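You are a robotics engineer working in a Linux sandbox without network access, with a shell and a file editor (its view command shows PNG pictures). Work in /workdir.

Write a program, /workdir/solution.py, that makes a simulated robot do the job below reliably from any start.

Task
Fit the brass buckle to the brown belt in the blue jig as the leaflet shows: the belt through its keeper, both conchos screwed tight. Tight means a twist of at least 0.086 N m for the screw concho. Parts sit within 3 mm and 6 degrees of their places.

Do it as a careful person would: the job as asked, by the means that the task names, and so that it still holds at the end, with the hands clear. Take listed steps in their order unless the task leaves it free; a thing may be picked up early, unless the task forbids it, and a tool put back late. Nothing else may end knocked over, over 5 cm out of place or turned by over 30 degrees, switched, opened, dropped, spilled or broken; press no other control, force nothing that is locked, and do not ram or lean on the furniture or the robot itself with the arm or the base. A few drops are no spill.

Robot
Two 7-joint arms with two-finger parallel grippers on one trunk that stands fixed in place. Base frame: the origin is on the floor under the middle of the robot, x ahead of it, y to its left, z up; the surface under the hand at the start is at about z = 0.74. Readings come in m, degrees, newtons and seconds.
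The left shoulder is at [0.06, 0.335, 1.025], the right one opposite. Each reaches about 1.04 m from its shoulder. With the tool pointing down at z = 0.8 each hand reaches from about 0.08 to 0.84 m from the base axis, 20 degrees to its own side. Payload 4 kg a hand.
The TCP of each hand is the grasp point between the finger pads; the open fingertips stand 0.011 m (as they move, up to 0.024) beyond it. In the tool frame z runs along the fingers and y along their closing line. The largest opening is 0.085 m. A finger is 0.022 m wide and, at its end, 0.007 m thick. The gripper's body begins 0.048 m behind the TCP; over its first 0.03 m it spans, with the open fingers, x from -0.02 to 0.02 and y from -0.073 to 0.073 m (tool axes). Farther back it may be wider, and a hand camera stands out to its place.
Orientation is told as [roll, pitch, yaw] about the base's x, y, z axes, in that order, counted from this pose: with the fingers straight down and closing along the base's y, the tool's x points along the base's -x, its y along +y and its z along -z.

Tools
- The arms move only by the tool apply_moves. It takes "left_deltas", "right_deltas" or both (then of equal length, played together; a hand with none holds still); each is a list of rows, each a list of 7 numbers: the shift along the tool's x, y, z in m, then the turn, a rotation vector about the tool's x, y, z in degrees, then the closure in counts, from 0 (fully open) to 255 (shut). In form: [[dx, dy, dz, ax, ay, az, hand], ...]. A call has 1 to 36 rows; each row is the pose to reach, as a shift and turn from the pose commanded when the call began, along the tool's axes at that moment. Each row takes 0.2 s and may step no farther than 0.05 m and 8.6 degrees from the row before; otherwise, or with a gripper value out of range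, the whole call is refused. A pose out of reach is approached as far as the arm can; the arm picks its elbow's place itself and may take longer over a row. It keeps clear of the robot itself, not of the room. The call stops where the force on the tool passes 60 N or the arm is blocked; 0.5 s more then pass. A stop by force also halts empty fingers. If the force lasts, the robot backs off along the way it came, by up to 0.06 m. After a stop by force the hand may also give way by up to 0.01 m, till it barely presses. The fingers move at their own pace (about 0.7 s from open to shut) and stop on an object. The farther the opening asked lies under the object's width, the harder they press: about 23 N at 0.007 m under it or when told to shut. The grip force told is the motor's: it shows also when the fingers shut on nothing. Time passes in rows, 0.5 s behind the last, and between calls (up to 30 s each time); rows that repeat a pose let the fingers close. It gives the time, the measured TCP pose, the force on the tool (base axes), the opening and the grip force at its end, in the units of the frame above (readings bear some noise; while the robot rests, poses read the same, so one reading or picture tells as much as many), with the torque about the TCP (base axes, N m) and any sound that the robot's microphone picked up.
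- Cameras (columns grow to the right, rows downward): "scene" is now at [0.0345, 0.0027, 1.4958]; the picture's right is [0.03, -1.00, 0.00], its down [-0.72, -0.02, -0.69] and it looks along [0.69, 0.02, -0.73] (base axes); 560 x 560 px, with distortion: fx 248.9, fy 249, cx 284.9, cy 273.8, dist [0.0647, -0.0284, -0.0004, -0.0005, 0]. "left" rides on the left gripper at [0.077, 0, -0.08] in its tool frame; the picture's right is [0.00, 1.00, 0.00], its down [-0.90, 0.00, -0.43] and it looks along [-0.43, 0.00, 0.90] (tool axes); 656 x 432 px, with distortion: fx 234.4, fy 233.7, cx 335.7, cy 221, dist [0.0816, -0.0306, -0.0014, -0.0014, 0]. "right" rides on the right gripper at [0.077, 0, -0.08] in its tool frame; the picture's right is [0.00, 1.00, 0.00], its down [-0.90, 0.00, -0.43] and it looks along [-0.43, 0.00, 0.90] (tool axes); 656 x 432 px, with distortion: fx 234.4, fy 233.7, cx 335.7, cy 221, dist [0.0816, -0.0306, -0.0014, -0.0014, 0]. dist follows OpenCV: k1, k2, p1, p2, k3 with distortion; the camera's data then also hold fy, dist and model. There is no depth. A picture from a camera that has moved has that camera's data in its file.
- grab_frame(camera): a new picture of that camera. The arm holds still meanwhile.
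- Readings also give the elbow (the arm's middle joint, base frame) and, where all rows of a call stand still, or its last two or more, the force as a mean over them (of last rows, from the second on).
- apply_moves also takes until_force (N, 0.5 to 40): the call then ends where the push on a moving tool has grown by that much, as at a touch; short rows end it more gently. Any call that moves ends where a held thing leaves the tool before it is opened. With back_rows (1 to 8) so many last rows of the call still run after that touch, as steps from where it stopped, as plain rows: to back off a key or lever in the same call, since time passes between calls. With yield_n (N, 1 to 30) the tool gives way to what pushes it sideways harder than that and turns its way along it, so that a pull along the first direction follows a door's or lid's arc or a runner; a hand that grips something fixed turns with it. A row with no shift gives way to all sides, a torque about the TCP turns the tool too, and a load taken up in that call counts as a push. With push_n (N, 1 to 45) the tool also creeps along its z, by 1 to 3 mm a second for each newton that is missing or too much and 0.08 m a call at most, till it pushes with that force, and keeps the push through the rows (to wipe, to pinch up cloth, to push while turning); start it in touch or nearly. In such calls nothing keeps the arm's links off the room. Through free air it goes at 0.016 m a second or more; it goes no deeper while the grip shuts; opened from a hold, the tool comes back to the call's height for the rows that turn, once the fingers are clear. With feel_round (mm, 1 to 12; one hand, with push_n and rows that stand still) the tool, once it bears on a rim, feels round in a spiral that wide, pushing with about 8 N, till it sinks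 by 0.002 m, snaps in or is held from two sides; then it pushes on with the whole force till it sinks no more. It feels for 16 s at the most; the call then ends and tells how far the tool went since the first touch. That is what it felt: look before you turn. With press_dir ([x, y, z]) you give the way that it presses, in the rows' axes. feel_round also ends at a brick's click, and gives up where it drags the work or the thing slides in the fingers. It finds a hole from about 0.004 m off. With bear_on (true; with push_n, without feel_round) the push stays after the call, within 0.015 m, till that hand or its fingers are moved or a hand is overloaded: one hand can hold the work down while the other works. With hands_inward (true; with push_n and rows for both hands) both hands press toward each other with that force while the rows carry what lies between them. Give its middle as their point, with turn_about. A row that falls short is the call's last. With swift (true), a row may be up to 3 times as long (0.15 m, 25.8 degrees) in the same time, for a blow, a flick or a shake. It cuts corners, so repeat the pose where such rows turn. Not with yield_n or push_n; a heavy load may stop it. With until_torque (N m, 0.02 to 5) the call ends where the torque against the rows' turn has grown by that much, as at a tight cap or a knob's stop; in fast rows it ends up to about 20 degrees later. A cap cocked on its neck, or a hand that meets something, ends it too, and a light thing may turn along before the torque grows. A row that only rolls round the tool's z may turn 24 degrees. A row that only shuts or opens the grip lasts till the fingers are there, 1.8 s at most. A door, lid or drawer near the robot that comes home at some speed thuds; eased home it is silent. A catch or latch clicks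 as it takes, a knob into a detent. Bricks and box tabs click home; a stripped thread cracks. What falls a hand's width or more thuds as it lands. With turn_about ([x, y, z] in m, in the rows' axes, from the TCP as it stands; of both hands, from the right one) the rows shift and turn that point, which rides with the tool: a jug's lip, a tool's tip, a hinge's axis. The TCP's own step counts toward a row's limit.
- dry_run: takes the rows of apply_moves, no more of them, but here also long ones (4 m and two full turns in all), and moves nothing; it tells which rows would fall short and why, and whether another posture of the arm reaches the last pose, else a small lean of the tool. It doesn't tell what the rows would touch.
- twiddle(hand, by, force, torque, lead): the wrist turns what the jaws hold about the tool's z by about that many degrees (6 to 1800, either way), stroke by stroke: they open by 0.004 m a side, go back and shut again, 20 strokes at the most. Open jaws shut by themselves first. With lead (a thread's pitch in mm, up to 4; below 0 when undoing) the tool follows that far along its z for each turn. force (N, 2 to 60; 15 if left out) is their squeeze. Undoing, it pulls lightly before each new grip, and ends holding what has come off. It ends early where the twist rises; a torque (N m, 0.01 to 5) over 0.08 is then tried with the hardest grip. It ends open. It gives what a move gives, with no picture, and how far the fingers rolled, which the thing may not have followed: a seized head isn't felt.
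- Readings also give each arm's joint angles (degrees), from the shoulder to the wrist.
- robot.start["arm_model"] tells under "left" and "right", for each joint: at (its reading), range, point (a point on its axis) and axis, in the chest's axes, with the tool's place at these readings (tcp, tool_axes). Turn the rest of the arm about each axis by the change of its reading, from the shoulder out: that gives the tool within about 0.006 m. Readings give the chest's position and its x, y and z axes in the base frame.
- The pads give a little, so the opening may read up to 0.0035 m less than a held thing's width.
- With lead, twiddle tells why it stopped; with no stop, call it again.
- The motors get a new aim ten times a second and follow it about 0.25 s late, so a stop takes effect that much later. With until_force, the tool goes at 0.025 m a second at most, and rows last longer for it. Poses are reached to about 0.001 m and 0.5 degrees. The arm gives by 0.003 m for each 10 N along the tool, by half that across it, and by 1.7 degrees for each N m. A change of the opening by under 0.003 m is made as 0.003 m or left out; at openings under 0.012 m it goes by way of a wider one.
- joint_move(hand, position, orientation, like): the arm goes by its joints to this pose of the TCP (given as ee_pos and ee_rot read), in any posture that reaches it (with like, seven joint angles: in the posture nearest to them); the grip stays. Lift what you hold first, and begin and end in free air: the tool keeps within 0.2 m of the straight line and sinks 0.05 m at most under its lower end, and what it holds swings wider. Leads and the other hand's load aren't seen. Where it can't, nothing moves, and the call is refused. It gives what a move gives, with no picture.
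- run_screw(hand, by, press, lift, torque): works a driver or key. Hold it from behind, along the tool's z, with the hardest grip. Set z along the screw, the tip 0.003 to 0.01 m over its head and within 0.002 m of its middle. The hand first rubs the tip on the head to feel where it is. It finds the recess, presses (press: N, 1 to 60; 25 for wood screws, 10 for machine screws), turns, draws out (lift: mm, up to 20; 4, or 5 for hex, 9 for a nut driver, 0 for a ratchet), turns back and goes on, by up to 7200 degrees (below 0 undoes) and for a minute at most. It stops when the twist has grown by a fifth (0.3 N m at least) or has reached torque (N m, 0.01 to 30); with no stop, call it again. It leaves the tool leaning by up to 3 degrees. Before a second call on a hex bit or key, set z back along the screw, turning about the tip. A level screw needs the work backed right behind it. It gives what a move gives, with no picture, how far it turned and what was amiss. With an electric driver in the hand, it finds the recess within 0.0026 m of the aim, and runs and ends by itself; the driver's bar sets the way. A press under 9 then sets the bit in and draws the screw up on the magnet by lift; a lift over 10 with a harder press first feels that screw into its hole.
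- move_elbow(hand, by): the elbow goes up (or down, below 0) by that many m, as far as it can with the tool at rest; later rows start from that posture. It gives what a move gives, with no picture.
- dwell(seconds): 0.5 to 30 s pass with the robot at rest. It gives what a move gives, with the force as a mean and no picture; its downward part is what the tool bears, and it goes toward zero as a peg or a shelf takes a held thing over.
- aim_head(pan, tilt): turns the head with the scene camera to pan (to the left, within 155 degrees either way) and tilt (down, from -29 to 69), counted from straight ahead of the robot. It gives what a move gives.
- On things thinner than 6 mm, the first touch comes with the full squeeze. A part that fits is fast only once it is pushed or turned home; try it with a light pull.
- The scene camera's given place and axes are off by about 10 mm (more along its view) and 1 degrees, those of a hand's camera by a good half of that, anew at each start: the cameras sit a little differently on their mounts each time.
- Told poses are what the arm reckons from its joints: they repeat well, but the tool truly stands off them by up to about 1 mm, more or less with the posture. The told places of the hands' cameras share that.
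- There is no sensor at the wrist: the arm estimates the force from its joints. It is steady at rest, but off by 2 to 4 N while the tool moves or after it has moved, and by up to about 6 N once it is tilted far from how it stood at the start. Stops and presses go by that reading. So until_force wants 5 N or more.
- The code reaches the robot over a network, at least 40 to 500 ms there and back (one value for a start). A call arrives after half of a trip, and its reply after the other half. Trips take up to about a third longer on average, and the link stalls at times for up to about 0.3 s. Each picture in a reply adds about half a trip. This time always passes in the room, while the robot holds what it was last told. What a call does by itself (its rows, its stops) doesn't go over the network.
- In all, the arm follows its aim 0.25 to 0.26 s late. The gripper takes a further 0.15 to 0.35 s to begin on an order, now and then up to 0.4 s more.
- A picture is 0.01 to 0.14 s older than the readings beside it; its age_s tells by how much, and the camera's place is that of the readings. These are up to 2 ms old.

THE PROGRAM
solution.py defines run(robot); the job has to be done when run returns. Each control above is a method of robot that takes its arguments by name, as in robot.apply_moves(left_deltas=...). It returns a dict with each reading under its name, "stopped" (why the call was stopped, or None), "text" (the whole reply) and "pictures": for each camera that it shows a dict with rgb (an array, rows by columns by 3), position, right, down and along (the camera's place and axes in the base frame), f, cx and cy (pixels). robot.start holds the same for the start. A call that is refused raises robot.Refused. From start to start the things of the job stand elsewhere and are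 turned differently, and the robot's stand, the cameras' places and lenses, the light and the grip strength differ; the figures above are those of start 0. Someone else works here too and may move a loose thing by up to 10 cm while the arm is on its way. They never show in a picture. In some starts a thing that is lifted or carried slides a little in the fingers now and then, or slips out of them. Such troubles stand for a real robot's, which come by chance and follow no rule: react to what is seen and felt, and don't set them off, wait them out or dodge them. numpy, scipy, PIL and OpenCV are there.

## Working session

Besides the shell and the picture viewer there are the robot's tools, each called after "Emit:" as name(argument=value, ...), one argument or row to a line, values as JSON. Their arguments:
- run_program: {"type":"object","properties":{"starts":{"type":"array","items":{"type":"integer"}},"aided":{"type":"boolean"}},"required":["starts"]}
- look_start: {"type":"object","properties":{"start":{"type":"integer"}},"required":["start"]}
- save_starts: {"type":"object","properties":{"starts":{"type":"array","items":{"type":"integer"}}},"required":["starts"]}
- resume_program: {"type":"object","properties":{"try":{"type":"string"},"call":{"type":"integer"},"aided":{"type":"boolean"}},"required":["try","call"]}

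Start 0 reads:
clock: 0.0
left_ee_pos: [0.4329, 0.1565, 1.0697]
left_ee_rot: [-0.1, 0.0, 0.1]
left_ft_force: [0.0, 0.0, 0.0]
left_ft_torque: [0.0, 0.0, 0.0]
left_opening: 0.0852
left_gripper_force: 0.1
left_joint angles: [-0.3, 17.0, -34.1, 85.1, 9.5, 80.8, 145.8]
left_elbow: [0.18, 0.337, 1.4279]
right_ee_pos: [0.4249, -0.1753, 1.0754]
right_ee_rot: [0.0, 0.0, 0.0]
right_ft_force: [0.0, 0.0, 0.0]
right_ft_torque: [0.0, 0.0, 0.0]
right_opening: 0.0852
right_gripper_force: 0.0
right_joint angles: [-12.4, 17.4, -47.8, 86.5, 12.9, 81.8, 144.1]
right_elbow: [0.1761, -0.363, 1.428]
chest position: [0.0, 0.0001, 1.0247]
chest axes: [[1.0, -0.0002, 0.0], [0.0002, 1.0, 0.0], [0.0, 0.0, 1.0]]
head pan, tilt: [1.7, 46.5]
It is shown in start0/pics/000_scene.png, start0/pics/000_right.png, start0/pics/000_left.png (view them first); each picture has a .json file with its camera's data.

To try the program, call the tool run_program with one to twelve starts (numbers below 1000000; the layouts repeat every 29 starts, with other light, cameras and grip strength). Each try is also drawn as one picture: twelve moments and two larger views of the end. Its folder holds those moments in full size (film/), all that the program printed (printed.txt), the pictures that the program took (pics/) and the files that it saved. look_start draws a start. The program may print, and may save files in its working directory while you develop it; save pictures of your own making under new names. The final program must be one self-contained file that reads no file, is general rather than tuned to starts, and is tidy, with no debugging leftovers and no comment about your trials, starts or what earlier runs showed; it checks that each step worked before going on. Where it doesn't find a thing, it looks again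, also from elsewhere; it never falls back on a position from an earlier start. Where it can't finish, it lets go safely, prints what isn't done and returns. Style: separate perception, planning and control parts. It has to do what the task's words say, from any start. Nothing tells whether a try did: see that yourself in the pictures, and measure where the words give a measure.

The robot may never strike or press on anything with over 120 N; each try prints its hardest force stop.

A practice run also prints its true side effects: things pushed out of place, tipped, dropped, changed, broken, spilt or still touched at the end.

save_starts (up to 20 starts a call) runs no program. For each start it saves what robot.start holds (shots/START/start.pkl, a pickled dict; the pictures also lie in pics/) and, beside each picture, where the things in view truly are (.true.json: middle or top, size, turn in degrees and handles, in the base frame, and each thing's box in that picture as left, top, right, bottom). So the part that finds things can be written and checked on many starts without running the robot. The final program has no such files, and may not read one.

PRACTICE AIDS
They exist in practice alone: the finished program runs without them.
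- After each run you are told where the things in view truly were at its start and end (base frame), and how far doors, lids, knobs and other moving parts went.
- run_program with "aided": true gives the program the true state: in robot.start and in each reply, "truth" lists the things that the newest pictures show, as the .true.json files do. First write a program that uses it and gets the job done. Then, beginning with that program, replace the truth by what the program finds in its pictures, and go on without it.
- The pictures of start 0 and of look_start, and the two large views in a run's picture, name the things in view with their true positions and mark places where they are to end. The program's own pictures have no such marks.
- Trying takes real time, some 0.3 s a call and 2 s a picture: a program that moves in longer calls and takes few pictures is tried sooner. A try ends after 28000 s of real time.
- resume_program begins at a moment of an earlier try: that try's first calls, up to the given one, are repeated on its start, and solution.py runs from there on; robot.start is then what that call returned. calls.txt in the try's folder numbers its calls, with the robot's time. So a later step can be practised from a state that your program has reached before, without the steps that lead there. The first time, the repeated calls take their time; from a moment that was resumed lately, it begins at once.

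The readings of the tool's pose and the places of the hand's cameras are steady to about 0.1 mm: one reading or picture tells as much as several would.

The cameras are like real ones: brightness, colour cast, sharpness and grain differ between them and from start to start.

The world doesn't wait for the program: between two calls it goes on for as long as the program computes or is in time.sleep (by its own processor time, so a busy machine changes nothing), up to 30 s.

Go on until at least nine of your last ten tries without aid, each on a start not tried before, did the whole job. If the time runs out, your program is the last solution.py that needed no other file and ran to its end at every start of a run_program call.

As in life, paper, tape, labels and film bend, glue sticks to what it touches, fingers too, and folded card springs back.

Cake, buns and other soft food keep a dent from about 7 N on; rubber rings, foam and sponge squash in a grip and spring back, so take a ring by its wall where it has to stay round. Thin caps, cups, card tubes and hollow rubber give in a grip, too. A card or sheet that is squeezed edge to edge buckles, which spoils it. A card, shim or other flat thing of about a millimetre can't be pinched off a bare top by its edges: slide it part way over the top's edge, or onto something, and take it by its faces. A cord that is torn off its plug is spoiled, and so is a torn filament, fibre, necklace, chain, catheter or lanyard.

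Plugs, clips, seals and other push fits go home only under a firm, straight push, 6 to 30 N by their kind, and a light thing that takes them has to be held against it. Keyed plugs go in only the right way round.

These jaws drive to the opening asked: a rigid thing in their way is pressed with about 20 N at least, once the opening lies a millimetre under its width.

```bash
cd /workdir; ls -laR . | head -50; cat start0/pics/*.json; nproc; free -g; python3 -c "import sys, numpy, scipy, cv2; print(sys.version, numpy.__version__, scipy.__version__, cv2.__version__)"
```

```text
.:
total 16
drwxr-xr-x  4 agent agent 4096 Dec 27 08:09 .
drwxr-xr-x 22 root  root  4096 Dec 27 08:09 ..
drwxr-xr-x  2 agent agent 4096 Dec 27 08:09 pics
drwxr-xr-x  3 agent agent 4096 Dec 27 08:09 start0

./pics:
total 8
drwxr-xr-x 2 agent agent 4096 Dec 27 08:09 .
drwxr-xr-x 4 agent agent 4096 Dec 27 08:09 ..

./start0:
total 12
drwxr-xr-x 3 agent agent 4096 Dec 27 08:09 .
drwxr-xr-x 4 agent agent 4096 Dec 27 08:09 ..
drwxr-xr-x 2 agent agent 4096 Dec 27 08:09 pics

./start0/pics:
total 1060
drwxr-xr-x 2 agent agent   4096 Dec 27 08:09 .
drwxr-xr-x 3 agent agent   4096 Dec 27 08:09 ..
-rw-r--r-- 1 agent agent    276 Jan  1  1970 000_left.json
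-rw-r--r-- 1 agent agent 355043 Jan  1  1970 000_left.png
-rw-r--r-- 1 agent agent    275 Jan  1  1970 000_right.json
-rw-r--r-- 1 agent agent 351733 Jan  1  1970 000_right.png
-rw-r--r-- 1 agent agent    278 Jan  1  1970 000_scene.json
-rw-r--r-- 1 agent agent 354453 Jan  1  1970 000_scene.png
{"position": [0.3558, 0.1571, 1.1503], "right": [-0.0023, 1.0, -0.0025], "down": [0.9024, 0.003, 0.4309], "along": [0.4309, -0.0012, -0.9024], "f": 234.4, "cx": 335.7, "cy": 221.0, "fy": 233.7, "dist": [0.0816, -0.0306, -0.0014, -0.0014, 0], "model": "radial", "age_s": 0.031}{"position": [0.3478, -0.1751, 1.1557], "right": [-0.001, 1.0, 0.0001], "down": [0.9022, 0.0008, 0.4312], "along": [0.4312, 0.0005, -0.9022], "f": 234.4, "cx": 335.7, "cy": 221.0, "fy": 233.7, "dist": [0.0816, -0.0306, -0.0014, -0.0014, 0], "model": "radial", "age_s": 0.038}{"position": [0.0345, 0.0027, 1.4958], "right": [0.0301, -0.9995, 0.0], "down": [-0.7248, -0.0218, -0.6887], "along": [0.6884, 0.0207, -0.7251], "f": 248.9, "cx": 284.9, "cy": 273.8, "fy": 249.0, "dist": [0.0647, -0.0284, -0.0004, -0.0005, 0], "model": "radial", "age_s": 0.044}2
               total        used        free      shared  buff/cache   available
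Mem:               3           0           3           0           0           3
Swap:              0           0           0
3.13.15 (main, Aug  5 2026, 12:25:43) [GCC 15.3.0] 2.3.5 1.16.1 4.12.0
```

View /workdir/start0/pics/000_scene.png

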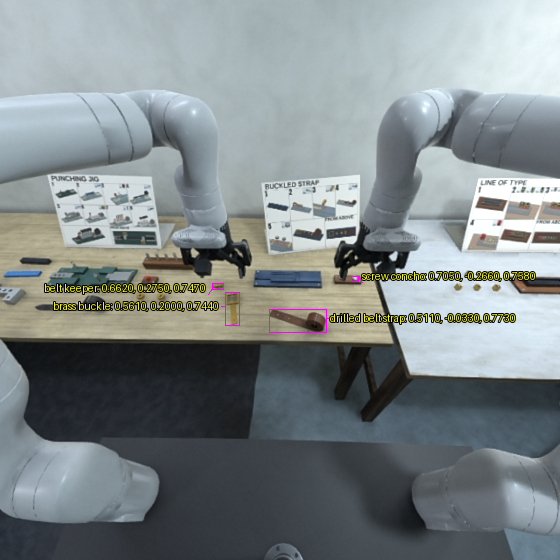

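View /workdir/start0/pics/000_right.png

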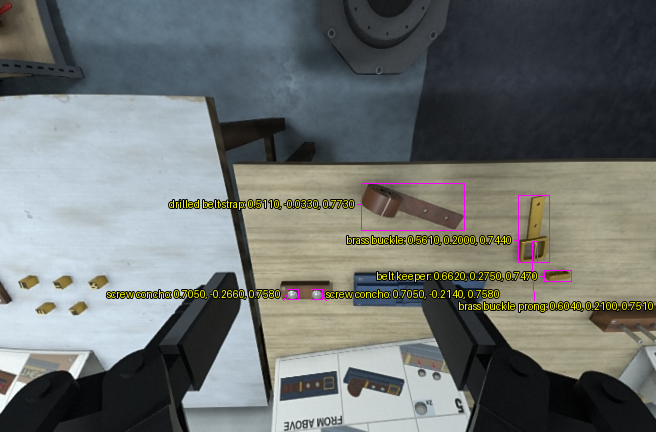

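View /workdir/start0/pics/000_left.png

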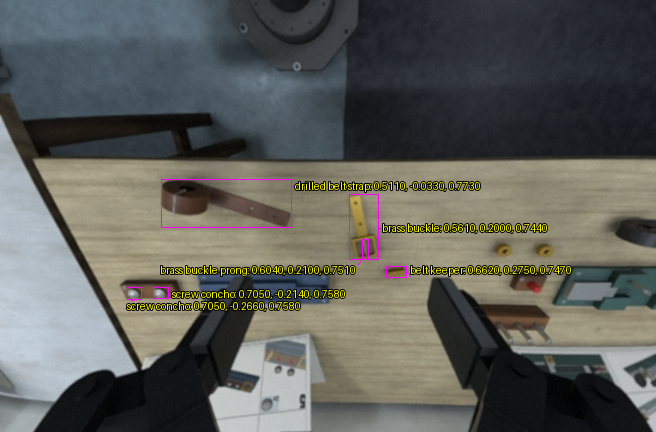

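Emit:
save_starts(
  starts=[0,1,2,3,4,5,6,7,8,9,10,11,12,13,14,15,16,17,18,19],
)

```text
shots/0: start.pkl, pics/000_scene.true.json, pics/000_right.true.json, pics/000_left.true.json
shots/1: start.pkl, pics/000_scene.true.json, pics/000_right.true.json, pics/000_left.true.json
shots/2: start.pkl, pics/000_scene.true.json, pics/000_right.true.json, pics/000_left.true.json
shots/3: start.pkl, pics/000_scene.true.json, pics/000_right.true.json, pics/000_left.true.json
shots/4: start.pkl, pics/000_scene.true.json, pics/000_right.true.json, pics/000_left.true.json
shots/5: start.pkl, pics/000_scene.true.json, pics/000_right.true.json, pics/000_left.true.json
shots/6: start.pkl, pics/000_scene.true.json, pics/000_right.true.json, pics/000_left.true.json
shots/7: start.pkl, pics/000_scene.true.json, pics/000_right.true.json, pics/000_left.true.json
shots/8: start.pkl, pics/000_scene.true.json, pics/000_right.true.json, pics/000_left.true.json
shots/9: start.pkl, pics/000_scene.true.json, pics/000_right.true.json, pics/000_left.true.json
shots/10: start.pkl, pics/000_scene.true.json, pics/000_right.true.json, pics/000_left.true.json
shots/11: start.pkl, pics/000_scene.true.json, pics/000_right.true.json, pics/000_left.true.json
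shots/12: start.pkl, pics/000_scene.true.json, pics/000_right.true.json, pics/000_left.true.json
shots/13: start.pkl, pics/000_scene.true.json, pics/000_right.true.json, pics/000_left.true.json
shots/14: start.pkl, pics/000_scene.true.json, pics/000_right.true.json, pics/000_left.true.json
shots/15: start.pkl, pics/000_scene.true.json, pics/000_right.true.json, pics/000_left.true.json
shots/16: start.pkl, pics/000_scene.true.json, pics/000_right.true.json, pics/000_left.true.json
shots/17: start.pkl, pics/000_scene.true.json, pics/000_right.true.json, pics/000_left.true.json
shots/18: start.pkl, pics/000_scene.true.json, pics/000_right.true.json, pics/000_left.true.json
shots/19: start.pkl, pics/000_scene.true.json, pics/000_right.true.json, pics/000_left.true.json
```

Emit:
look_start(
  start=1,
)

```text
clock: 0.0
left_ee_pos: [0.413, 0.2022, 1.0845]
left_ee_rot: [0.0, 0.0, -0.1]
left_ft_force: [0.0, 0.0, 0.0]
left_ft_torque: [0.0, 0.0, 0.0]
left_opening: 0.0851
left_gripper_force: 0.0
left_joint angles: [3.4, 9.8, -19.7, 89.2, 3.3, 81.6, 156.7]
left_elbow: [0.1297, 0.3321, 1.4401]
right_ee_pos: [0.5244, -0.1414, 0.9995]
right_ee_rot: [-0.2, -0.1, 0.0]
right_ft_force: [0.0, 0.0, 0.0]
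right_ft_torque: [0.0, 0.0, 0.0]
right_opening: 0.0851
right_gripper_force: 0.0
right_joint angles: [1.9, 32.6, -35.0, 76.8, 18.7, 76.4, 143.0]
right_elbow: [0.2831, -0.329, 1.3808]
chest position: [0.0001, 0.0, 1.0248]
chest axes: [[1.0, -0.0002, 0.0], [0.0002, 1.0, 0.0], [0.0, 0.0, 1.0]]
head pan, tilt: [16.3, 63.0]
pictures: runs/002_start1/pics/000_scene.png, runs/002_start1/pics/000_right.png, runs/002_start1/pics/000_left.png
```

```bash
cd /workdir; cat shots/0/pics/000_right.true.json; echo; cat shots/0/pics/000_scene.true.json; echo; ls -R shots/0; python3 -c "
import pickle
d=pickle.load(open('shots/0/start.pkl','rb'))
for k,v in d.items():
    if k=='pictures':
        for c,p in v.items(): print(c,{a:(b if a!='rgb' else b.shape) for a,b in p.items()})
    else: print(k,':',v)
"
```

```text
{"time_s": 0.0, "things": [{"name": "brass buckle", "centre": [0.561, 0.2, 0.744], "size": [0.136, 0.046, 0.009], "yaw": -167.0, "tilt": 0, "foot_top_z": [0.74, 0.749], "box": [518, 195, 549, 262]}, {"name": "belt keeper", "centre": [0.662, 0.275, 0.747], "size": [0.012, 0.039, 0.015], "yaw": 11.0, "tilt": 0, "foot_top_z": [0.74, 0.754], "box": [544, 270, 571, 281]}, {"name": "drilled belt strap", "centre": [0.511, -0.033, 0.773], "size": [0.199, 0.032, 0.066], "yaw": -110.0, "tilt": 0, "foot_top_z": [0.74, 0.806], "box": [361, 183, 464, 230]}, {"name": "screw concho", "centre": [0.705, -0.214, 0.758], "size": [0.022, 0.022, 0.018], "yaw": -90.0, "tilt": 0, "foot_top_z": [0.749, 0.767], "box": [311, 289, 322, 299]}, {"name": "screw concho", "centre": [0.705, -0.266, 0.758], "size": [0.022, 0.022, 0.018], "yaw": -90.0, "tilt": 0, "foot_top_z": [0.749, 0.767], "box": [287, 289, 298, 299]}, {"name": "brass buckle prong", "centre": [0.604, 0.21, 0.751], "moves": "turns", "axis":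 [0.22, -0.97, 0.0], "pivot": [0.581, 0.204, 0.747], "now": -0.0, "shut_open": [0.0, 75.0], "box": [532, 241, 537, 262]}]}
{"time_s": 0.0, "things": [{"name": "brass buckle", "centre": [0.561, 0.2, 0.744], "size": [0.136, 0.046, 0.009], "yaw": -167.0, "tilt": 0, "foot_top_z": [0.74, 0.749], "box": [225, 292, 239, 325]}, {"name": "belt keeper", "centre": [0.662, 0.275, 0.747], "size": [0.012, 0.039, 0.015], "yaw": 11.0, "tilt": 0, "foot_top_z": [0.74, 0.754], "box": [212, 283, 223, 289]}, {"name": "drilled belt strap", "centre": [0.511, -0.033, 0.773], "size": [0.199, 0.032, 0.066], "yaw": -110.0, "tilt": 0, "foot_top_z": [0.74, 0.806], "box": [269, 309, 326, 332]}, {"name": "screw concho", "centre": [0.705, -0.214, 0.758], "size": [0.022, 0.022, 0.018], "yaw": -90.0, "tilt": 0, "foot_top_z": [0.749, 0.767]}, {"name": "screw concho", "centre": [0.705, -0.266, 0.758], "size": [0.022, 0.022, 0.018], "yaw": -90.0, "tilt": 0, "foot_top_z": [0.749, 0.767], "box": [351, 276, 358, 281]}, {"name": "brass buckle prong", "centre": [0.604, 0.21, 0.751], "moves": "turns", "axis": [0.22, -0.97, 0.0], "pivot": [0.581, 0.204, 0.747], "now": -0.0, "shut_open": [0.0, 75.0]}]}
shots/0:
pics
start.pkl

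shots/0/pics:
000_left.json
000_left.png
000_left.true.json
000_right.json
000_right.png
000_right.true.json
000_scene.json
000_scene.png
000_scene.true.json
stopped : None
text : clock: 0.0
left_ee_pos: [0.4329, 0.1565, 1.0697]
left_ee_rot: [-0.1, 0.0, 0.1]
left_ft_force: [0.0, 0.0, 0.0]
left_ft_torque: [0.0, 0.0, 0.0]
left_opening: 0.0852
left_gripper_force: 0.1
left_joint angles: [-0.3, 17.0, -34.1, 85.1, 9.5, 80.8, 145.8]
left_elbow: [0.18, 0.337, 1.4279]
right_ee_pos: [0.4249, -0.1753, 1.0754]
right_ee_rot: [0.0, 0.0, 0.0]
right_ft_force: [0.0, 0.0, 0.0]
right_ft_torque: [0.0, 0.0, 0.0]
right_opening: 0.0852
right_gripper_force: 0.0
right_joint angles: [-12.4, 17.4, -47.8, 86.5, 12.9, 81.8, 144.1]
right_elbow: [0.1761, -0.363, 1.428]
chest position: [0.0, 0.0001, 1.0247]
chest axes: [[1.0, -0.0002, 0.0], [0.0002, 1.0, 0.0], [0.0, 0.0, 1.0]]
head pan, tilt: [1.7, 46.5]
clock : 0.0
left_ee_pos : [0.4329, 0.1565, 1.0697]
left_ee_rot : [-0.1, 0.0, 0.1]
left_ft_force : [0.0, 0.0, 0.0]
left_ft_torque : [0.0, 0.0, 0.0]
left_opening : 0.0852
left_gripper_force : 0.1
left_joint angles : [-0.3, 17.0, -34.1, 85.1, 9.5, 80.8, 145.8]
left_elbow : [0.18, 0.337, 1.4279]
right_ee_pos : [0.4249, -0.1753, 1.0754]
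right_ee_rot : [0.0, 0.0, 0.0]
right_ft_force : [0.0, 0.0, 0.0]
right_ft_torque : [0.0, 0.0, 0.0]
right_opening : 0.0852
right_gripper_force : 0.0
right_joint angles : [-12.4, 17.4, -47.8, 86.5, 12.9, 81.8, 144.1]
right_elbow : [0.1761, -0.363, 1.428]
chest position : [0.0, 0.0001, 1.0247]
chest axes : [[1.0, -0.0002, 0.0], [0.0002, 1.0, 0.0], [0.0, 0.0, 1.0]]
head pan, tilt : [1.7, 46.5]
scene {'position': array([0.0345, 0.0027, 1.4958]), 'right': array([ 0.0301, -0.9995,  0.    ]), 'down': array([-0.7248, -0.0218, -0.6887]), 'along': array([ 0.6884,  0.0207, -0.7251]), 'f': 248.9, 'cx': 284.9, 'cy': 273.8, 'fy': 249.0, 'dist': array([ 0.0647, -0.0284, -0.0004, -0.0005,  0.    ]), 'model': 'radial', 'age_s': 0.044, 'rgb': (560, 560, 3)}
right {'position': array([ 0.3478, -0.1751,  1.1557]), 'right': array([-1.e-03,  1.e+00,  1.e-04]), 'down': array([9.022e-01, 8.000e-04, 4.312e-01]), 'along': array([ 4.312e-01,  5.000e-04, -9.022e-01]), 'f': 234.4, 'cx': 335.7, 'cy': 221.0, 'fy': 233.7, 'dist': array([ 0.0816, -0.0306, -0.0014, -0.0014,  0.    ]), 'model': 'radial', 'age_s': 0.038, 'rgb': (432, 656, 3)}
left {'position': array([0.3558, 0.1571, 1.1503]), 'right': array([-0.0023,  1.    , -0.0025]), 'down': array([0.9024, 0.003 , 0.4309]), 'along': array([ 0.4309, -0.0012, -0.9024]), 'f': 234.4, 'cx': 335.7, 'cy': 221.0, 'fy': 233.7, 'dist': array([ 0.0816, -0.0306, -0.0014, -0.0014,  0.    ]), 'model': 'radial', 'age_s': 0.031, 'rgb': (432, 656, 3)}
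arm_model : {'left': {'at': [-0.26, 16.99, -34.08, 85.05, 9.47, 80.8, 145.77], 'range': [[-175.0, 175.0], [-126.0, 126.0], [-175.0, 175.0], [2.0, 145.0], [-175.0, 175.0], [-117.0, 117.0], [-175.0, 175.0]], 'point': [[0.06, 0.33, -0.1284], [0.06, 0.3354, 0.0], [0.1214, 0.342, 0.2012], [0.1795, 0.337, 0.4034], [0.3464, 0.2161, 0.3714], [0.4328, 0.1573, 0.3546], [0.4328, 0.1568, 0.1872]], 'axis': [[0.0, 0.0, -1.0], [-0.0046, 1.0, 0.0], [0.2921, 0.0013, 0.9564], [0.5321, 0.8307, -0.1637], [0.8169, -0.5545, -0.1586], [0.5614, 0.8275, -0.0012], [0.0005, -0.0018, -1.0]], 'slides': [False, False, False, False, False, False, False], 'tcp': [0.4328, 0.1566, 0.0451], 'tool_axes': [[-1.0, -0.0014, -0.0005], [-0.0014, 1.0, -0.0018], [0.0005, -0.0018, -1.0]]}, 'right': {'at': [-12.44, 17.35, -47.83, 86.48, 12.9, 81.84, 144.11], 'range': [[-175.0, 175.0], [-126.0, 126.0], [-175.0, 175.0], [2.0, 145.0], [-175.0, 175.0], [-117.0, 117.0], [-175.0, 175.0]], 'point': [[0.06, -0.33, -0.1284], [0.0588, -0.3353, 0.0], [0.1187, -0.355, 0.2008], [0.1765, -0.3634, 0.403], [0.3402, -0.2372, 0.375], [0.425, -0.1755, 0.36], [0.425, -0.1753, 0.1926]], 'axis': [[0.0, 0.0, 1.0], [0.2154, 0.9765, 0.0], [-0.2913, 0.0642, -0.9545], [-0.5463, 0.8079, 0.2211], [-0.8018, -0.5807, 0.1412], [-0.5866, 0.8099, 0.0001], [-0.0006, -0.0005, 1.0]], 'slides': [False, False, False, False, False, False, False], 'tcp': [0.4251, -0.1752, 0.0505], 'tool_axes': [[-1.0, -0.0005, -0.0006], [-0.0005, 1.0, 0.0006], [0.0006, 0.0005, -1.0]]}}
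```

View /workdir/runs/002_start1/pics/000_scene.png

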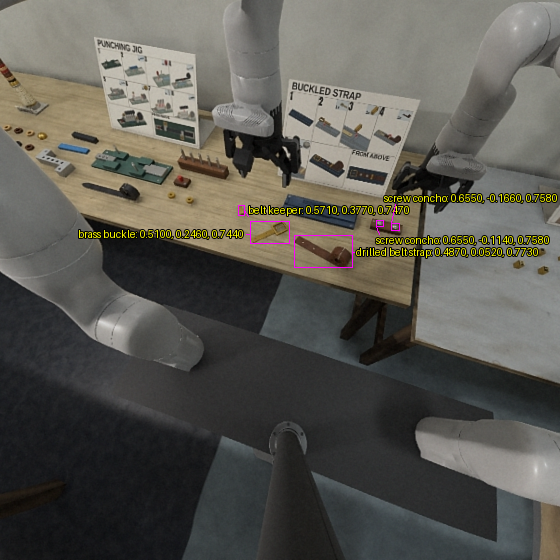

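View /workdir/runs/002_start1/pics/000_right.png

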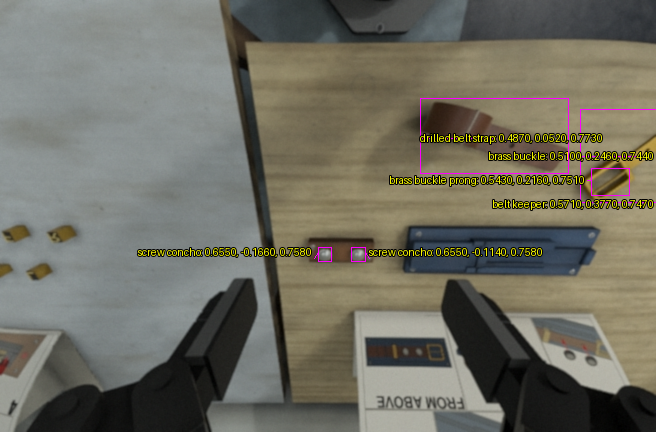

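```bash
cd /workdir; cat > lay.py <<'E'
import json,glob,pickle,sys,os
for s in sorted(int(x) for x in os.listdir('shots')):
    T={}
    for c in ['scene','left','right']:
        for t in json.load(open(f'shots/{s}/pics/000_{c}.true.json'))['things']:
            T[(t['name'],tuple(t['centre']))]=t
    d=pickle.load(open(f'shots/{s}/start.pkl','rb'))
    print(s,'L',d['left_ee_pos'],'R',d['right_ee_pos'],d['head pan, tilt'], d['chest position'])
    for k in sorted(T):
        t=T[k]
        if 'prong' in t['name']: continue
        print('    ',t['name'],t['centre'],t.get('size'),t.get('yaw'),t.get('foot_top_z'))
E
python3 lay.py
```

```text
0 L [0.4329, 0.1565, 1.0697] R [0.4249, -0.1753, 1.0754] [1.7, 46.5] [0.0, 0.0001, 1.0247]
     belt keeper [0.662, 0.275, 0.747] [0.012, 0.039, 0.015] 11.0 [0.74, 0.754]
     brass buckle [0.561, 0.2, 0.744] [0.136, 0.046, 0.009] -167.0 [0.74, 0.749]
     drilled belt strap [0.511, -0.033, 0.773] [0.199, 0.032, 0.066] -110.0 [0.74, 0.806]
     screw concho [0.705, -0.266, 0.758] [0.022, 0.022, 0.018] -90.0 [0.749, 0.767]
     screw concho [0.705, -0.214, 0.758] [0.022, 0.022, 0.018] -90.0 [0.749, 0.767]
1 L [0.413, 0.2022, 1.0845] R [0.5244, -0.1414, 0.9995] [16.3, 63.0] [0.0001, 0.0, 1.0248]
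     belt keeper [0.571, 0.377, 0.747] [0.012, 0.039, 0.015] 123.0 [0.74, 0.754]
     brass buckle [0.51, 0.246, 0.744] [0.136, 0.046, 0.009] 137.0 [0.74, 0.749]
     drilled belt strap [0.487, 0.052, 0.773] [0.199, 0.032, 0.066] -107.0 [0.74, 0.806]
     screw concho [0.655, -0.166, 0.758] [0.022, 0.022, 0.018] -90.0 [0.749, 0.767]
     screw concho [0.655, -0.114, 0.758] [0.022, 0.022, 0.018] -90.0 [0.749, 0.767]
2 L [0.4705, 0.5685, 1.0504] R [0.4897, -0.3911, 0.9841] [-2.7, 50.2] [-0.0001, -0.0002, 1.0249]
     belt keeper [0.718, 0.087, 0.747] [0.012, 0.039, 0.015] 38.0 [0.74, 0.754]
     brass buckle [0.568, 0.056, 0.744] [0.136, 0.046, 0.009] -41.0 [0.74, 0.749]
     drilled belt strap [0.565, -0.249, 0.773] [0.199, 0.032, 0.066] -111.0 [0.74, 0.806]
     drive punch [0.77, 0.395, 0.782] [0.01, 0.01, 0.072] -90.0 [0.746, 0.818]
     drive punch [0.77, 0.431, 0.782] [0.01, 0.01, 0.072] -90.0 [0.746, 0.818]
     drive punch [0.77, 0.467, 0.782] [0.01, 0.01, 0.072] -90.0 [0.746, 0.818]
     screw concho [0.705, -0.366, 0.758] [0.022, 0.022, 0.018] -90.0 [0.749, 0.767]
     screw concho [0.705, -0.314, 0.758] [0.022, 0.022, 0.018] -90.0 [0.749, 0.767]
     stop pin [0.68, 0.445, 0.761] [0.016, 0.016, 0.028] -90.0 [0.747, 0.775]
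     thumb nut [0.605, 0.375, 0.747] [0.026, 0.026, 0.014] -90.0 [0.74, 0.754]
     thumb nut [0.605, 0.45, 0.747] [0.026, 0.026, 0.014] -90.0 [0.74, 0.754]
3 L [0.5167, 0.169, 1.0369] R [0.4713, -0.2706, 1.0112] [4.3, 60.4] [0.0, -0.0001, 1.0247]
     belt keeper [0.583, 0.129, 0.747] [0.012, 0.039, 0.015] 67.0 [0.74, 0.754]
     brass buckle [0.788, 0.283, 0.744] [0.136, 0.046, 0.009] -172.0 [0.74, 0.749]
     drilled belt strap [0.561, -0.13, 0.773] [0.199, 0.032, 0.066] -124.0 [0.74, 0.806]
     drive punch [0.77, 0.423, 0.782] [0.01, 0.01, 0.072] -90.0 [0.746, 0.818]
     screw concho [0.705, -0.266, 0.758] [0.022, 0.022, 0.018] -90.0 [0.749, 0.767]
     screw concho [0.705, -0.214, 0.758] [0.022, 0.022, 0.018] -90.0 [0.749, 0.767]
     thumb nut [0.605, 0.475, 0.747] [0.026, 0.026, 0.014] -90.0 [0.74, 0.754]
4 L [0.5362, 0.0894, 0.9852] R [0.4685, -0.2764, 1.0278] [-5.4, 51.7] [-0.0002, 0.0, 1.0247]
     belt keeper [0.79, -0.019, 0.747] [0.012, 0.039, 0.015] -94.0 [0.74, 0.754]
     brass buckle [0.537, 0.115, 0.744] [0.136, 0.046, 0.009] -80.0 [0.74, 0.749]
     drilled belt strap [0.547, -0.123, 0.773] [0.199, 0.032, 0.066] -123.0 [0.74, 0.806]
     screw concho [0.705, -0.266, 0.758] [0.022, 0.022, 0.018] -90.0 [0.749, 0.767]
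     screw concho [0.705, -0.214, 0.758] [0.022, 0.022, 0.018] -90.0 [0.749, 0.767]
5 L [0.5021, 0.2069, 1.0023] R [0.5024, -0.2078, 1.0438] [11.6, 46.7] [-0.0001, -0.0001, 1.0248]
     belt keeper [0.592, 0.013, 0.747] [0.012, 0.039, 0.015] -21.0 [0.74, 0.754]
     brass buckle [0.642, 0.261, 0.744] [0.136, 0.046, 0.009] -13.0 [0.74, 0.749]
     drilled belt strap [0.606, -0.135, 0.773] [0.199, 0.032, 0.066] -88.0 [0.74, 0.806]
     drive punch [0.77, 0.473, 0.782] [0.01, 0.01, 0.072] -90.0 [0.746, 0.818]
     screw concho [0.705, -0.216, 0.758] [0.022, 0.022, 0.018] -90.0 [0.749, 0.767]
     screw concho [0.705, -0.164, 0.758] [0.022, 0.022, 0.018] -90.0 [0.749, 0.767]
     thumb nut [0.605, 0.525, 0.747] [0.026, 0.026, 0.014] -90.0 [0.74, 0.754]
6 L [0.4736, 0.266, 1.0635] R [0.5221, -0.1506, 0.987] [3.5, 42.9] [0.0, -0.0001, 1.0248]
     belt keeper [0.714, 0.263, 0.747] [0.012, 0.039, 0.015] 82.0 [0.74, 0.754]
     brass buckle [0.582, 0.287, 0.744] [0.136, 0.046, 0.009] -28.0 [0.74, 0.749]
     drilled belt strap [0.637, 0.077, 0.773] [0.199, 0.032, 0.066] -73.0 [0.74, 0.806]
     screw concho [0.755, -0.216, 0.758] [0.022, 0.022, 0.018] -90.0 [0.749, 0.767]
     screw concho [0.755, -0.164, 0.758] [0.022, 0.022, 0.018] -90.0 [0.749, 0.767]
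     thumb nut [0.655, 0.525, 0.747] [0.026, 0.026, 0.014] -90.0 [0.74, 0.754]
7 L [0.5005, 0.2124, 1.0073] R [0.4315, -0.1593, 1.0896] [-4.7, 51.6] [-0.0001, 0.0, 1.0248]
     belt keeper [0.675, 0.296, 0.747] [0.012, 0.039, 0.015] 88.0 [0.74, 0.754]
     brass buckle [0.556, 0.232, 0.744] [0.136, 0.046, 0.009] 147.0 [0.74, 0.749]
     drilled belt strap [0.564, -0.014, 0.773] [0.199, 0.032, 0.066] -81.0 [0.74, 0.806]
     drive punch [0.77, 0.473, 0.782] [0.01, 0.01, 0.072] -90.0 [0.746, 0.818]
     screw concho [0.705, -0.216, 0.758] [0.022, 0.022, 0.018] -90.0 [0.749, 0.767]
     screw concho [0.705, -0.164, 0.758] [0.022, 0.022, 0.018] -90.0 [0.749, 0.767]
     thumb nut [0.605, 0.525, 0.747] [0.026, 0.026, 0.014] -90.0 [0.74, 0.754]
8 L [0.4564, 0.2947, 1.0443] R [0.5289, -0.1237, 1.0043] [6.5, 56.0] [0.0001, -0.0001, 1.0247]
     belt keeper [0.614, 0.373, 0.747] [0.012, 0.039, 0.015] -28.0 [0.74, 0.754]
     brass buckle [0.538, 0.258, 0.744] [0.136, 0.046, 0.009] -36.0 [0.74, 0.749]
     drilled belt strap [0.549, 0.074, 0.773] [0.199, 0.032, 0.066] -78.0 [0.74, 0.806]
     screw concho [0.705, -0.166, 0.758] [0.022, 0.022, 0.018] -90.0 [0.749, 0.767]
     screw concho [0.705, -0.114, 0.758] [0.022, 0.022, 0.018] -90.0 [0.749, 0.767]
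     thumb nut [0.605, 0.575, 0.747] [0.026, 0.026, 0.014] -90.0 [0.74, 0.754]
9 L [0.4786, 0.2579, 0.9933] R [0.4919, -0.2316, 0.9963] [9.6, 62.6] [-0.0, 0.0, 1.0249]
     belt keeper [0.521, 0.167, 0.747] [0.012, 0.039, 0.015] 173.0 [0.74, 0.754]
     brass buckle [0.56, 0.357, 0.744] [0.136, 0.046, 0.009] -178.0 [0.74, 0.749]
     drilled belt strap [0.504, -0.01, 0.773] [0.199, 0.032, 0.066] -96.0 [0.74, 0.806]
     screw concho [0.705, -0.216, 0.758] [0.022, 0.022, 0.018] -90.0 [0.749, 0.767]
     screw concho [0.705, -0.164, 0.758] [0.022, 0.022, 0.018] -90.0 [0.749, 0.767]
     thumb nut [0.605, 0.525, 0.747] [0.026, 0.026, 0.014] -90.0 [0.74, 0.754]
     thumb nut [0.605, 0.6, 0.747] [0.026, 0.026, 0.014] -90.0 [0.74, 0.754]
10 L [0.4658, 0.5766, 1.0217] R [0.4229, -0.3412, 1.087] [-2.5, 57.8] [-0.0, 0.0001, 1.025]
     belt keeper [0.612, 0.014, 0.747] [0.012, 0.039, 0.015] -146.0 [0.74, 0.754]
     brass buckle [0.609, 0.159, 0.744] [0.136, 0.046, 0.009] -104.0 [0.74, 0.749]
     drilled belt strap [0.581, -0.188, 0.773] [0.199, 0.032, 0.066] -71.0 [0.74, 0.806]
     drive punch [0.77, 0.359, 0.782] [0.01, 0.01, 0.072] -90.0 [0.746, 0.818]
     drive punch [0.77, 0.395, 0.782] [0.01, 0.01, 0.072] -90.0 [0.746, 0.818]
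     drive punch [0.77, 0.431, 0.782] [0.01, 0.01, 0.072] -90.0 [0.746, 0.818]
     drive punch [0.77, 0.467, 0.782] [0.01, 0.01, 0.072] -90.0 [0.746, 0.818]
     screw concho [0.705, -0.366, 0.758] [0.022, 0.022, 0.018] -90.0 [0.749, 0.767]
     screw concho [0.705, -0.314, 0.758] [0.022, 0.022, 0.018] -90.0 [0.749, 0.767]
     stop pin [0.68, 0.445, 0.761] [0.016, 0.016, 0.028] -90.0 [0.747, 0.775]
     thumb nut [0.605, 0.375, 0.747] [0.026, 0.026, 0.014] -90.0 [0.74, 0.754]
     thumb nut [0.605, 0.45, 0.747] [0.026, 0.026, 0.014] -90.0 [0.74, 0.754]
11 L [0.451, 0.0881, 1.0681] R [0.4701, -0.273, 1.0449] [-14.0, 45.8] [-0.0001, -0.0001, 1.0248]
     belt keeper [0.513, -0.071, 0.747] [0.012, 0.039, 0.015] -24.0 [0.74, 0.754]
     brass buckle [0.581, 0.131, 0.744] [0.136, 0.046, 0.009] 86.0 [0.74, 0.749]
     drilled belt strap [0.619, -0.145, 0.773] [0.199, 0.032, 0.066] -86.0 [0.74, 0.806]
     screw concho [0.705, -0.316, 0.758] [0.022, 0.022, 0.018] -90.0 [0.749, 0.767]
     screw concho [0.705, -0.264, 0.758] [0.022, 0.022, 0.018] -90.0 [0.749, 0.767]
12 L [0.496, 0.2225, 1.0508] R [0.5025, -0.2076, 1.0461] [5.8, 41.7] [-0.0, 0.0002, 1.0247]
     belt keeper [0.771, 0.191, 0.747] [0.012, 0.039, 0.015] -144.0 [0.74, 0.754]
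     brass buckle [0.685, 0.352, 0.744] [0.136, 0.046, 0.009] 61.0 [0.74, 0.749]
     drilled belt strap [0.526, 0.019, 0.773] [0.199, 0.032, 0.066] -67.0 [0.74, 0.806]
     screw concho [0.705, -0.216, 0.758] [0.022, 0.022, 0.018] -90.0 [0.749, 0.767]
     screw concho [0.705, -0.164, 0.758] [0.022, 0.022, 0.018] -90.0 [0.749, 0.767]
     thumb nut [0.605, 0.525, 0.747] [0.026, 0.026, 0.014] -90.0 [0.74, 0.754]
13 L [0.5286, 0.3374, 1.0167] R [0.5216, -0.1511, 0.9985] [15.7, 51.2] [0.0001, -0.0, 1.0248]
     belt keeper [0.744, 0.378, 0.747] [0.012, 0.039, 0.015] -11.0 [0.74, 0.754]
     brass buckle [0.632, 0.353, 0.744] [0.136, 0.046, 0.009] -14.0 [0.74, 0.749]
     drilled belt strap [0.515, 0.06, 0.773] [0.199, 0.032, 0.066] -100.0 [0.74, 0.806]
     drive punch [0.77, 0.523, 0.782] [0.01, 0.01, 0.072] -90.0 [0.746, 0.818]
     drive punch [0.77, 0.559, 0.782] [0.01, 0.01, 0.072] -90.0 [0.746, 0.818]
     drive punch [0.77, 0.595, 0.782] [0.01, 0.01, 0.072] -90.0 [0.746, 0.818]
     drive punch [0.77, 0.631, 0.782] [0.01, 0.01, 0.072] -90.0 [0.746, 0.818]
     screw concho [0.705, -0.166, 0.758] [0.022, 0.022, 0.018] -90.0 [0.749, 0.767]
     screw concho [0.705, -0.114, 0.758] [0.022, 0.022, 0.018] -90.0 [0.749, 0.767]
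     stop pin [0.68, 0.645, 0.761] [0.016, 0.016, 0.028] -90.0 [0.747, 0.775]
     thumb nut [0.605, 0.575, 0.747] [0.026, 0.026, 0.014] -90.0 [0.74, 0.754]
     thumb nut [0.605, 0.65, 0.747] [0.026, 0.026, 0.014] -90.0 [0.74, 0.754]
14 L [0.4471, 0.1075, 1.048] R [0.5222, -0.3472, 1.0163] [-10.2, 51.7] [0.0001, -0.0001, 1.0247]
     belt keeper [0.615, 0.188, 0.747] [0.012, 0.039, 0.015] 64.0 [0.74, 0.754]
     brass buckle [0.51, 0.078, 0.744] [0.136, 0.046, 0.009] -25.0 [0.74, 0.749]
     drilled belt strap [0.551, -0.211, 0.773] [0.199, 0.032, 0.066] -102.0 [0.74, 0.806]
     screw concho [0.655, -0.316, 0.758] [0.022, 0.022, 0.018] -90.0 [0.749, 0.767]
     screw concho [0.655, -0.264, 0.758] [0.022, 0.022, 0.018] -90.0 [0.749, 0.767]
15 L [0.415, 0.1979, 1.0846] R [0.4185, -0.1916, 1.0844] [5.0, 44.7] [-0.0, 0.0, 1.0249]
     belt keeper [0.668, 0.001, 0.747] [0.012, 0.039, 0.015] -2.0 [0.74, 0.754]
     brass buckle [0.628, 0.256, 0.744] [0.136, 0.046, 0.009] -1.0 [0.74, 0.749]
     drilled belt strap [0.56, 0.018, 0.773] [0.199, 0.032, 0.066] -84.0 [0.74, 0.806]
     screw concho [0.755, -0.216, 0.758] [0.022, 0.022, 0.018] -90.0 [0.749, 0.767]
     screw concho [0.755, -0.164, 0.758] [0.022, 0.022, 0.018] -90.0 [0.749, 0.767]
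16 L [0.4714, 0.2703, 1.0251] R [0.4307, -0.1606, 1.0769] [6.7, 51.6] [-0.0001, 0.0, 1.0248]
     belt keeper [0.737, 0.253, 0.747] [0.012, 0.039, 0.015] 3.0 [0.74, 0.754]
     brass buckle [0.668, 0.402, 0.744] [0.136, 0.046, 0.009] 62.0 [0.74, 0.749]
     drilled belt strap [0.588, 0.023, 0.773] [0.199, 0.032, 0.066] -112.0 [0.74, 0.806]
     drive punch [0.77, 0.473, 0.782] [0.01, 0.01, 0.072] -90.0 [0.746, 0.818]
     screw concho [0.705, -0.216, 0.758] [0.022, 0.022, 0.018] -90.0 [0.749, 0.767]
     screw concho [0.705, -0.164, 0.758] [0.022, 0.022, 0.018] -90.0 [0.749, 0.767]
     thumb nut [0.605, 0.525, 0.747] [0.026, 0.026, 0.014] -90.0 [0.74, 0.754]
17 L [0.5058, 0.1984, 1.0548] R [0.4854, -0.2445, 1.0633] [9.1, 39.6] [-0.0001, 0.0, 1.025]
     belt keeper [0.636, 0.286, 0.747] [0.012, 0.039, 0.015] -98.0 [0.74, 0.754]
     brass buckle [0.56, 0.117, 0.744] [0.136, 0.046, 0.009] 130.0 [0.74, 0.749]
     drilled belt strap [0.558, -0.137, 0.773] [0.199, 0.032, 0.066] -98.0 [0.74, 0.806]
     drive punch [0.77, 0.423, 0.782] [0.01, 0.01, 0.072] -90.0 [0.746, 0.818]
     screw concho [0.705, -0.266, 0.758] [0.022, 0.022, 0.018] -90.0 [0.749, 0.767]
     screw concho [0.705, -0.214, 0.758] [0.022, 0.022, 0.018] -90.0 [0.749, 0.767]
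     thumb nut [0.605, 0.475, 0.747] [0.026, 0.026, 0.014] -90.0 [0.74, 0.754]
18 L [0.4403, 0.1316, 1.0497] R [0.461, -0.288, 1.0177] [-4.3, 53.9] [-0.0, -0.0002, 1.0248]
     belt keeper [0.644, 0.064, 0.747] [0.012, 0.039, 0.015] 139.0 [0.74, 0.754]
     brass buckle [0.655, 0.195, 0.744] [0.136, 0.046, 0.009] 122.0 [0.74, 0.749]
     drilled belt strap [0.563, -0.091, 0.773] [0.199, 0.032, 0.066] -96.0 [0.74, 0.806]
     screw concho [0.755, -0.316, 0.758] [0.022, 0.022, 0.018] -90.0 [0.749, 0.767]
     screw concho [0.755, -0.264, 0.758] [0.022, 0.022, 0.018] -90.0 [0.749, 0.767]
19 L [0.519, 0.1631, 1.0222] R [0.4861, -0.244, 1.0026] [8.1, 48.7] [0.0, 0.0002, 1.0248]
     belt keeper [0.569, 0.106, 0.747] [0.012, 0.039, 0.015] -12.0 [0.74, 0.754]
     brass buckle [0.69, 0.305, 0.744] [0.136, 0.046, 0.009] 77.0 [0.74, 0.749]
     drilled belt strap [0.602, -0.083, 0.773] [0.199, 0.032, 0.066] -97.0 [0.74, 0.806]
     screw concho [0.755, -0.266, 0.758] [0.022, 0.022, 0.018] -90.0 [0.749, 0.767]
     screw concho [0.755, -0.214, 0.758] [0.022, 0.022, 0.018] -90.0 [0.749, 0.767]
     thumb nut [0.655, 0.475, 0.747] [0.026, 0.026, 0.014] -90.0 [0.74, 0.754]
```

```bash
cd /workdir; cat > mont.py <<'E'
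import sys,cv2,numpy as np
def mont(files,cols,out,scale=1.0,crop=None):
    ims=[]
    for f in files:
        im=cv2.imread(f) if isinstance(f,str) else f
        if crop: im=im[crop[1]:crop[3],crop[0]:crop[2]]
        ims.append(cv2.resize(im,None,fx=scale,fy=scale,interpolation=cv2.INTER_CUBIC if scale>1 else cv2.INTER_AREA))
    h=max(i.shape[0] for i in ims);w=max(i.shape[1] for i in ims)
    rows=(len(ims)+cols-1)//cols
    M=np.zeros((rows*h,cols*w,3),np.uint8)
    for k,i in enumerate(ims):
        M[(k//cols)*h:(k//cols)*h+i.shape[0],(k%cols)*w:(k%cols)*w+i.shape[1]]=i
    cv2.imwrite(out,M)
if __name__=='__main__':
    mont(sys.argv[4:],int(sys.argv[2]),sys.argv[1],float(sys.argv[3]))
E
mkdir -p v; python3 mont.py v/m.png 3 1 shots/{2,3,4,5,6,7}/pics/000_scene.png
```

```text
(no output)
```

View /workdir/v/m.png

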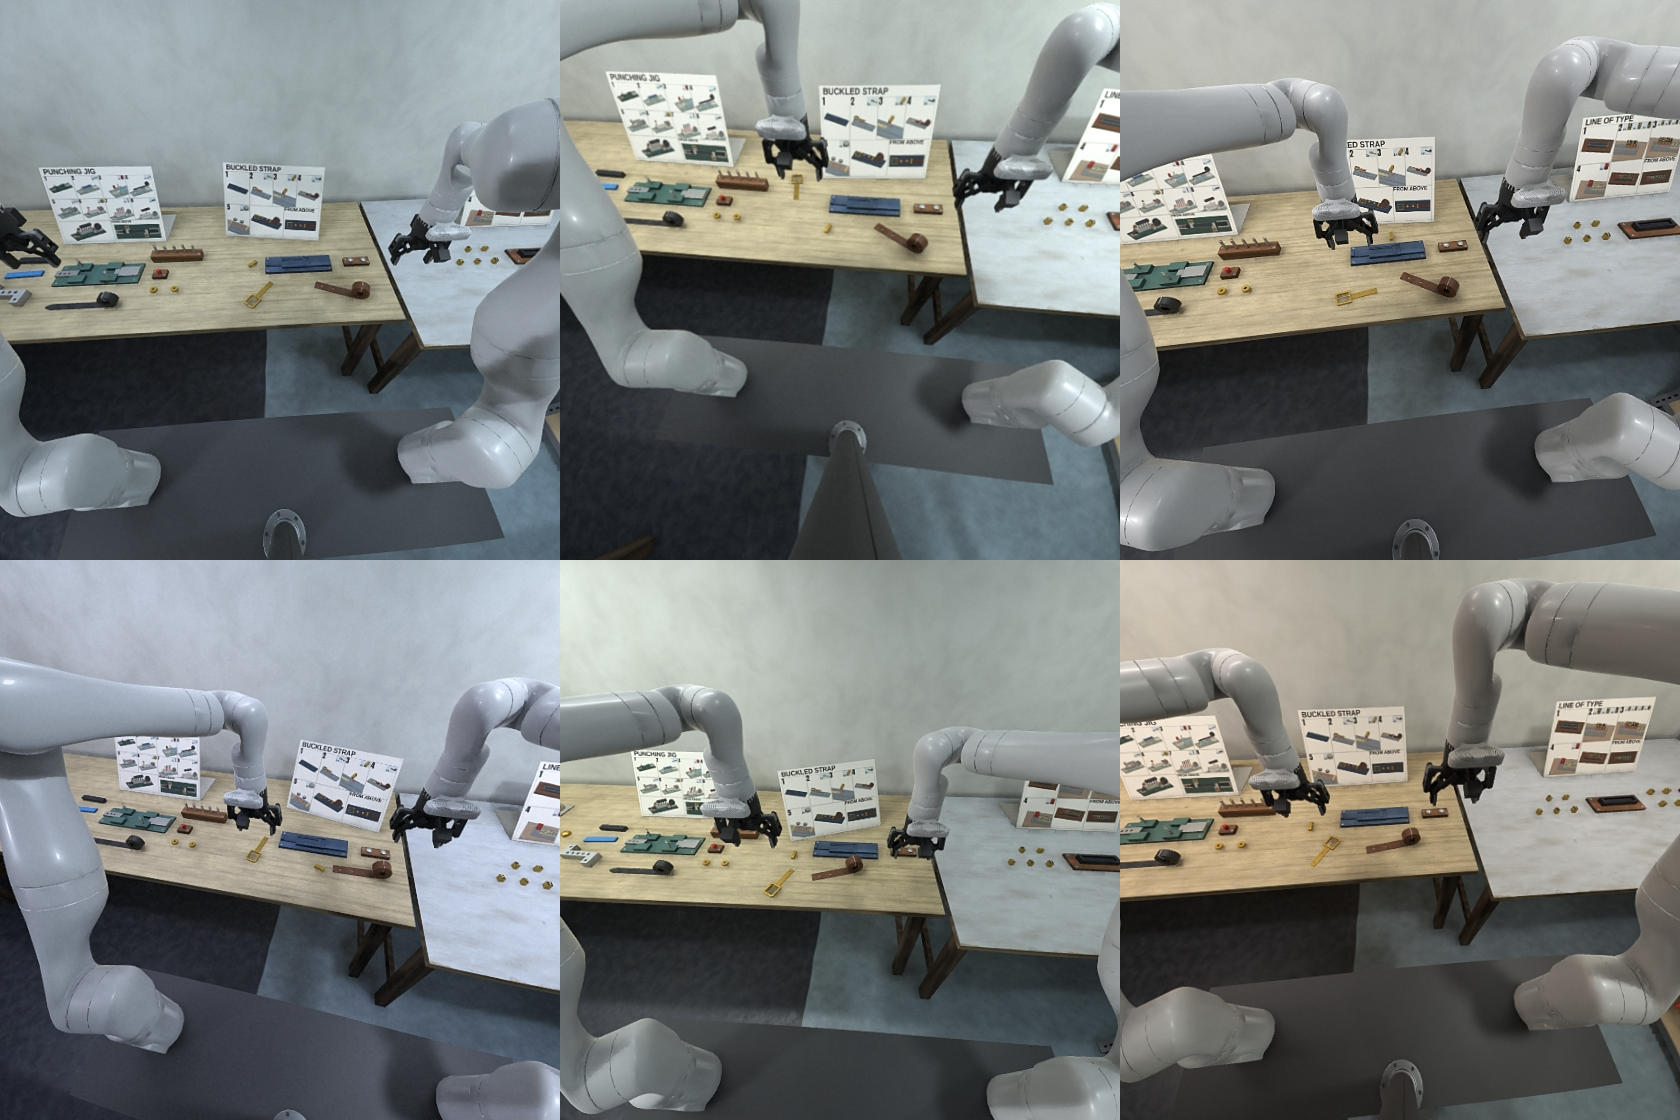

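```bash
cd /workdir; cat > lib0.py <<'E'
import numpy as np, cv2, pickle, json
from scipy.spatial.transform import Rotation as Rot
DOWN=np.diag([-1.,1.,-1.])
def rpy(r,p,y): return Rot.from_euler('xyz',[r,p,y],degrees=True).as_matrix()@DOWN
def to_rpy(R): return Rot.from_matrix(R@DOWN).as_euler('xyz',degrees=True)
class Bot:
    def __init__(s,robot):
        s.r=robot; s.last=robot.start; s.grip={'left':0,'right':0}; s.shots=[]
        for h in s.grip: s.grip[h]=int(np.clip(round((0.085-s.last[h+'_opening'])/0.085*255),0,255))
    def pose(s,h): return np.array(s.last[h+'_ee_pos']),rpy(*s.last[h+'_ee_rot'])
    def go(s,h,p=None,R=None,grip=None,step=0.04,astep=8,hold=0,**kw):
        for _ in range(4):
            p0,R0=s.pose(h)
            p=p0 if p is None else np.array(p,float); R=R0 if R is None else R
            d=R0.T@(p-p0); rv=Rot.from_matrix(R0.T@R).as_rotvec(degrees=True)
            n=max(1,int(np.ceil(max(np.linalg.norm(d)/step,np.linalg.norm(rv)/astep))))
            if grip is not None: s.grip[h]=grip
            m=min(n,36-hold)
            rows=[[*(d*k/n),*(rv*k/n),s.grip[h]] for k in range(1,m+1)]
            rows+= [rows[-1]]*hold
            s.last=s.r.apply_moves(**{h+'_deltas':rows},**kw)
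            if s.last['stopped']: print('stopped',s.last['stopped']); break
            if m==n: break
        p1,R1=s.pose(h)
        print(h,'go',p.round(4),to_rpy(R).round(1),'->',p1.round(4),s.last[h+'_ee_rot'],'F',s.last[h+'_ft_force'],'open',s.last[h+'_opening'],'t',s.last['clock'])
        return s.last
    def snap(s,h,name):
        r=s.r.grab_frame(camera=h); pic=r['pictures'][h]
        pickle.dump(dict(pic=pic,state={k:v for k,v in r.items() if k!='pictures'}),open(f'snap_{name}.pkl','wb'))
        cv2.imwrite(f'snap_{name}.png',pic['rgb'][:,:,::-1])
        return pic
CAM=np.array([0.077,0,-0.08])
def cam_pose(cam_pos,pitch_down,yaw=0):
    "tool pose that puts the hand camera at cam_pos, looking pitch_down below the horizon"
    R=rpy(0,-(64.5-pitch_down),yaw)
    return np.array(cam_pos)-R@CAM,R
E
cat > body.py <<'E'
def run(robot):
    b=Bot(robot)
    r=b.go('left',[0.45,0.4,1.05])
    print(r['text']); print(r.keys(), r['pictures'].keys())
    p,R=cam_pose([0.60,-0.08,1.0],20)
    b.go('right',p,R); b.snap('right','leaf0')
    p,R=cam_pose([0.66,-0.08,0.98],22)
    b.go('right',p,R); b.snap('right','leaf1')
    b.go('right',[0.6,-0.08,0.95],rpy(0,0,0))
    b.go('right',[0.70,-0.03,0.85],rpy(0,0,0)); b.snap('right','jig0')
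    b.go('right',[0.70,-0.03,0.80],rpy(0,0,0)); b.snap('right','jig1')
    b.go('right',[0.70,-0.24,0.80],rpy(0,0,0)); b.snap('right','con')
    b.go('right',[0.55,-0.03,0.86],rpy(0,0,0)); b.snap('right','belt')
    b.go('right',[0.45,-0.3,1.0],rpy(0,0,0));
    b.go('left',[0.66,0.275,0.79],rpy(0,0,0)); b.snap('left','keeper')
    b.go('left',[0.58,0.2,0.80],rpy(0,0,0)); b.snap('left','buckle')
E
cat lib0.py body.py > solution.py
```

```text
(no output)
```

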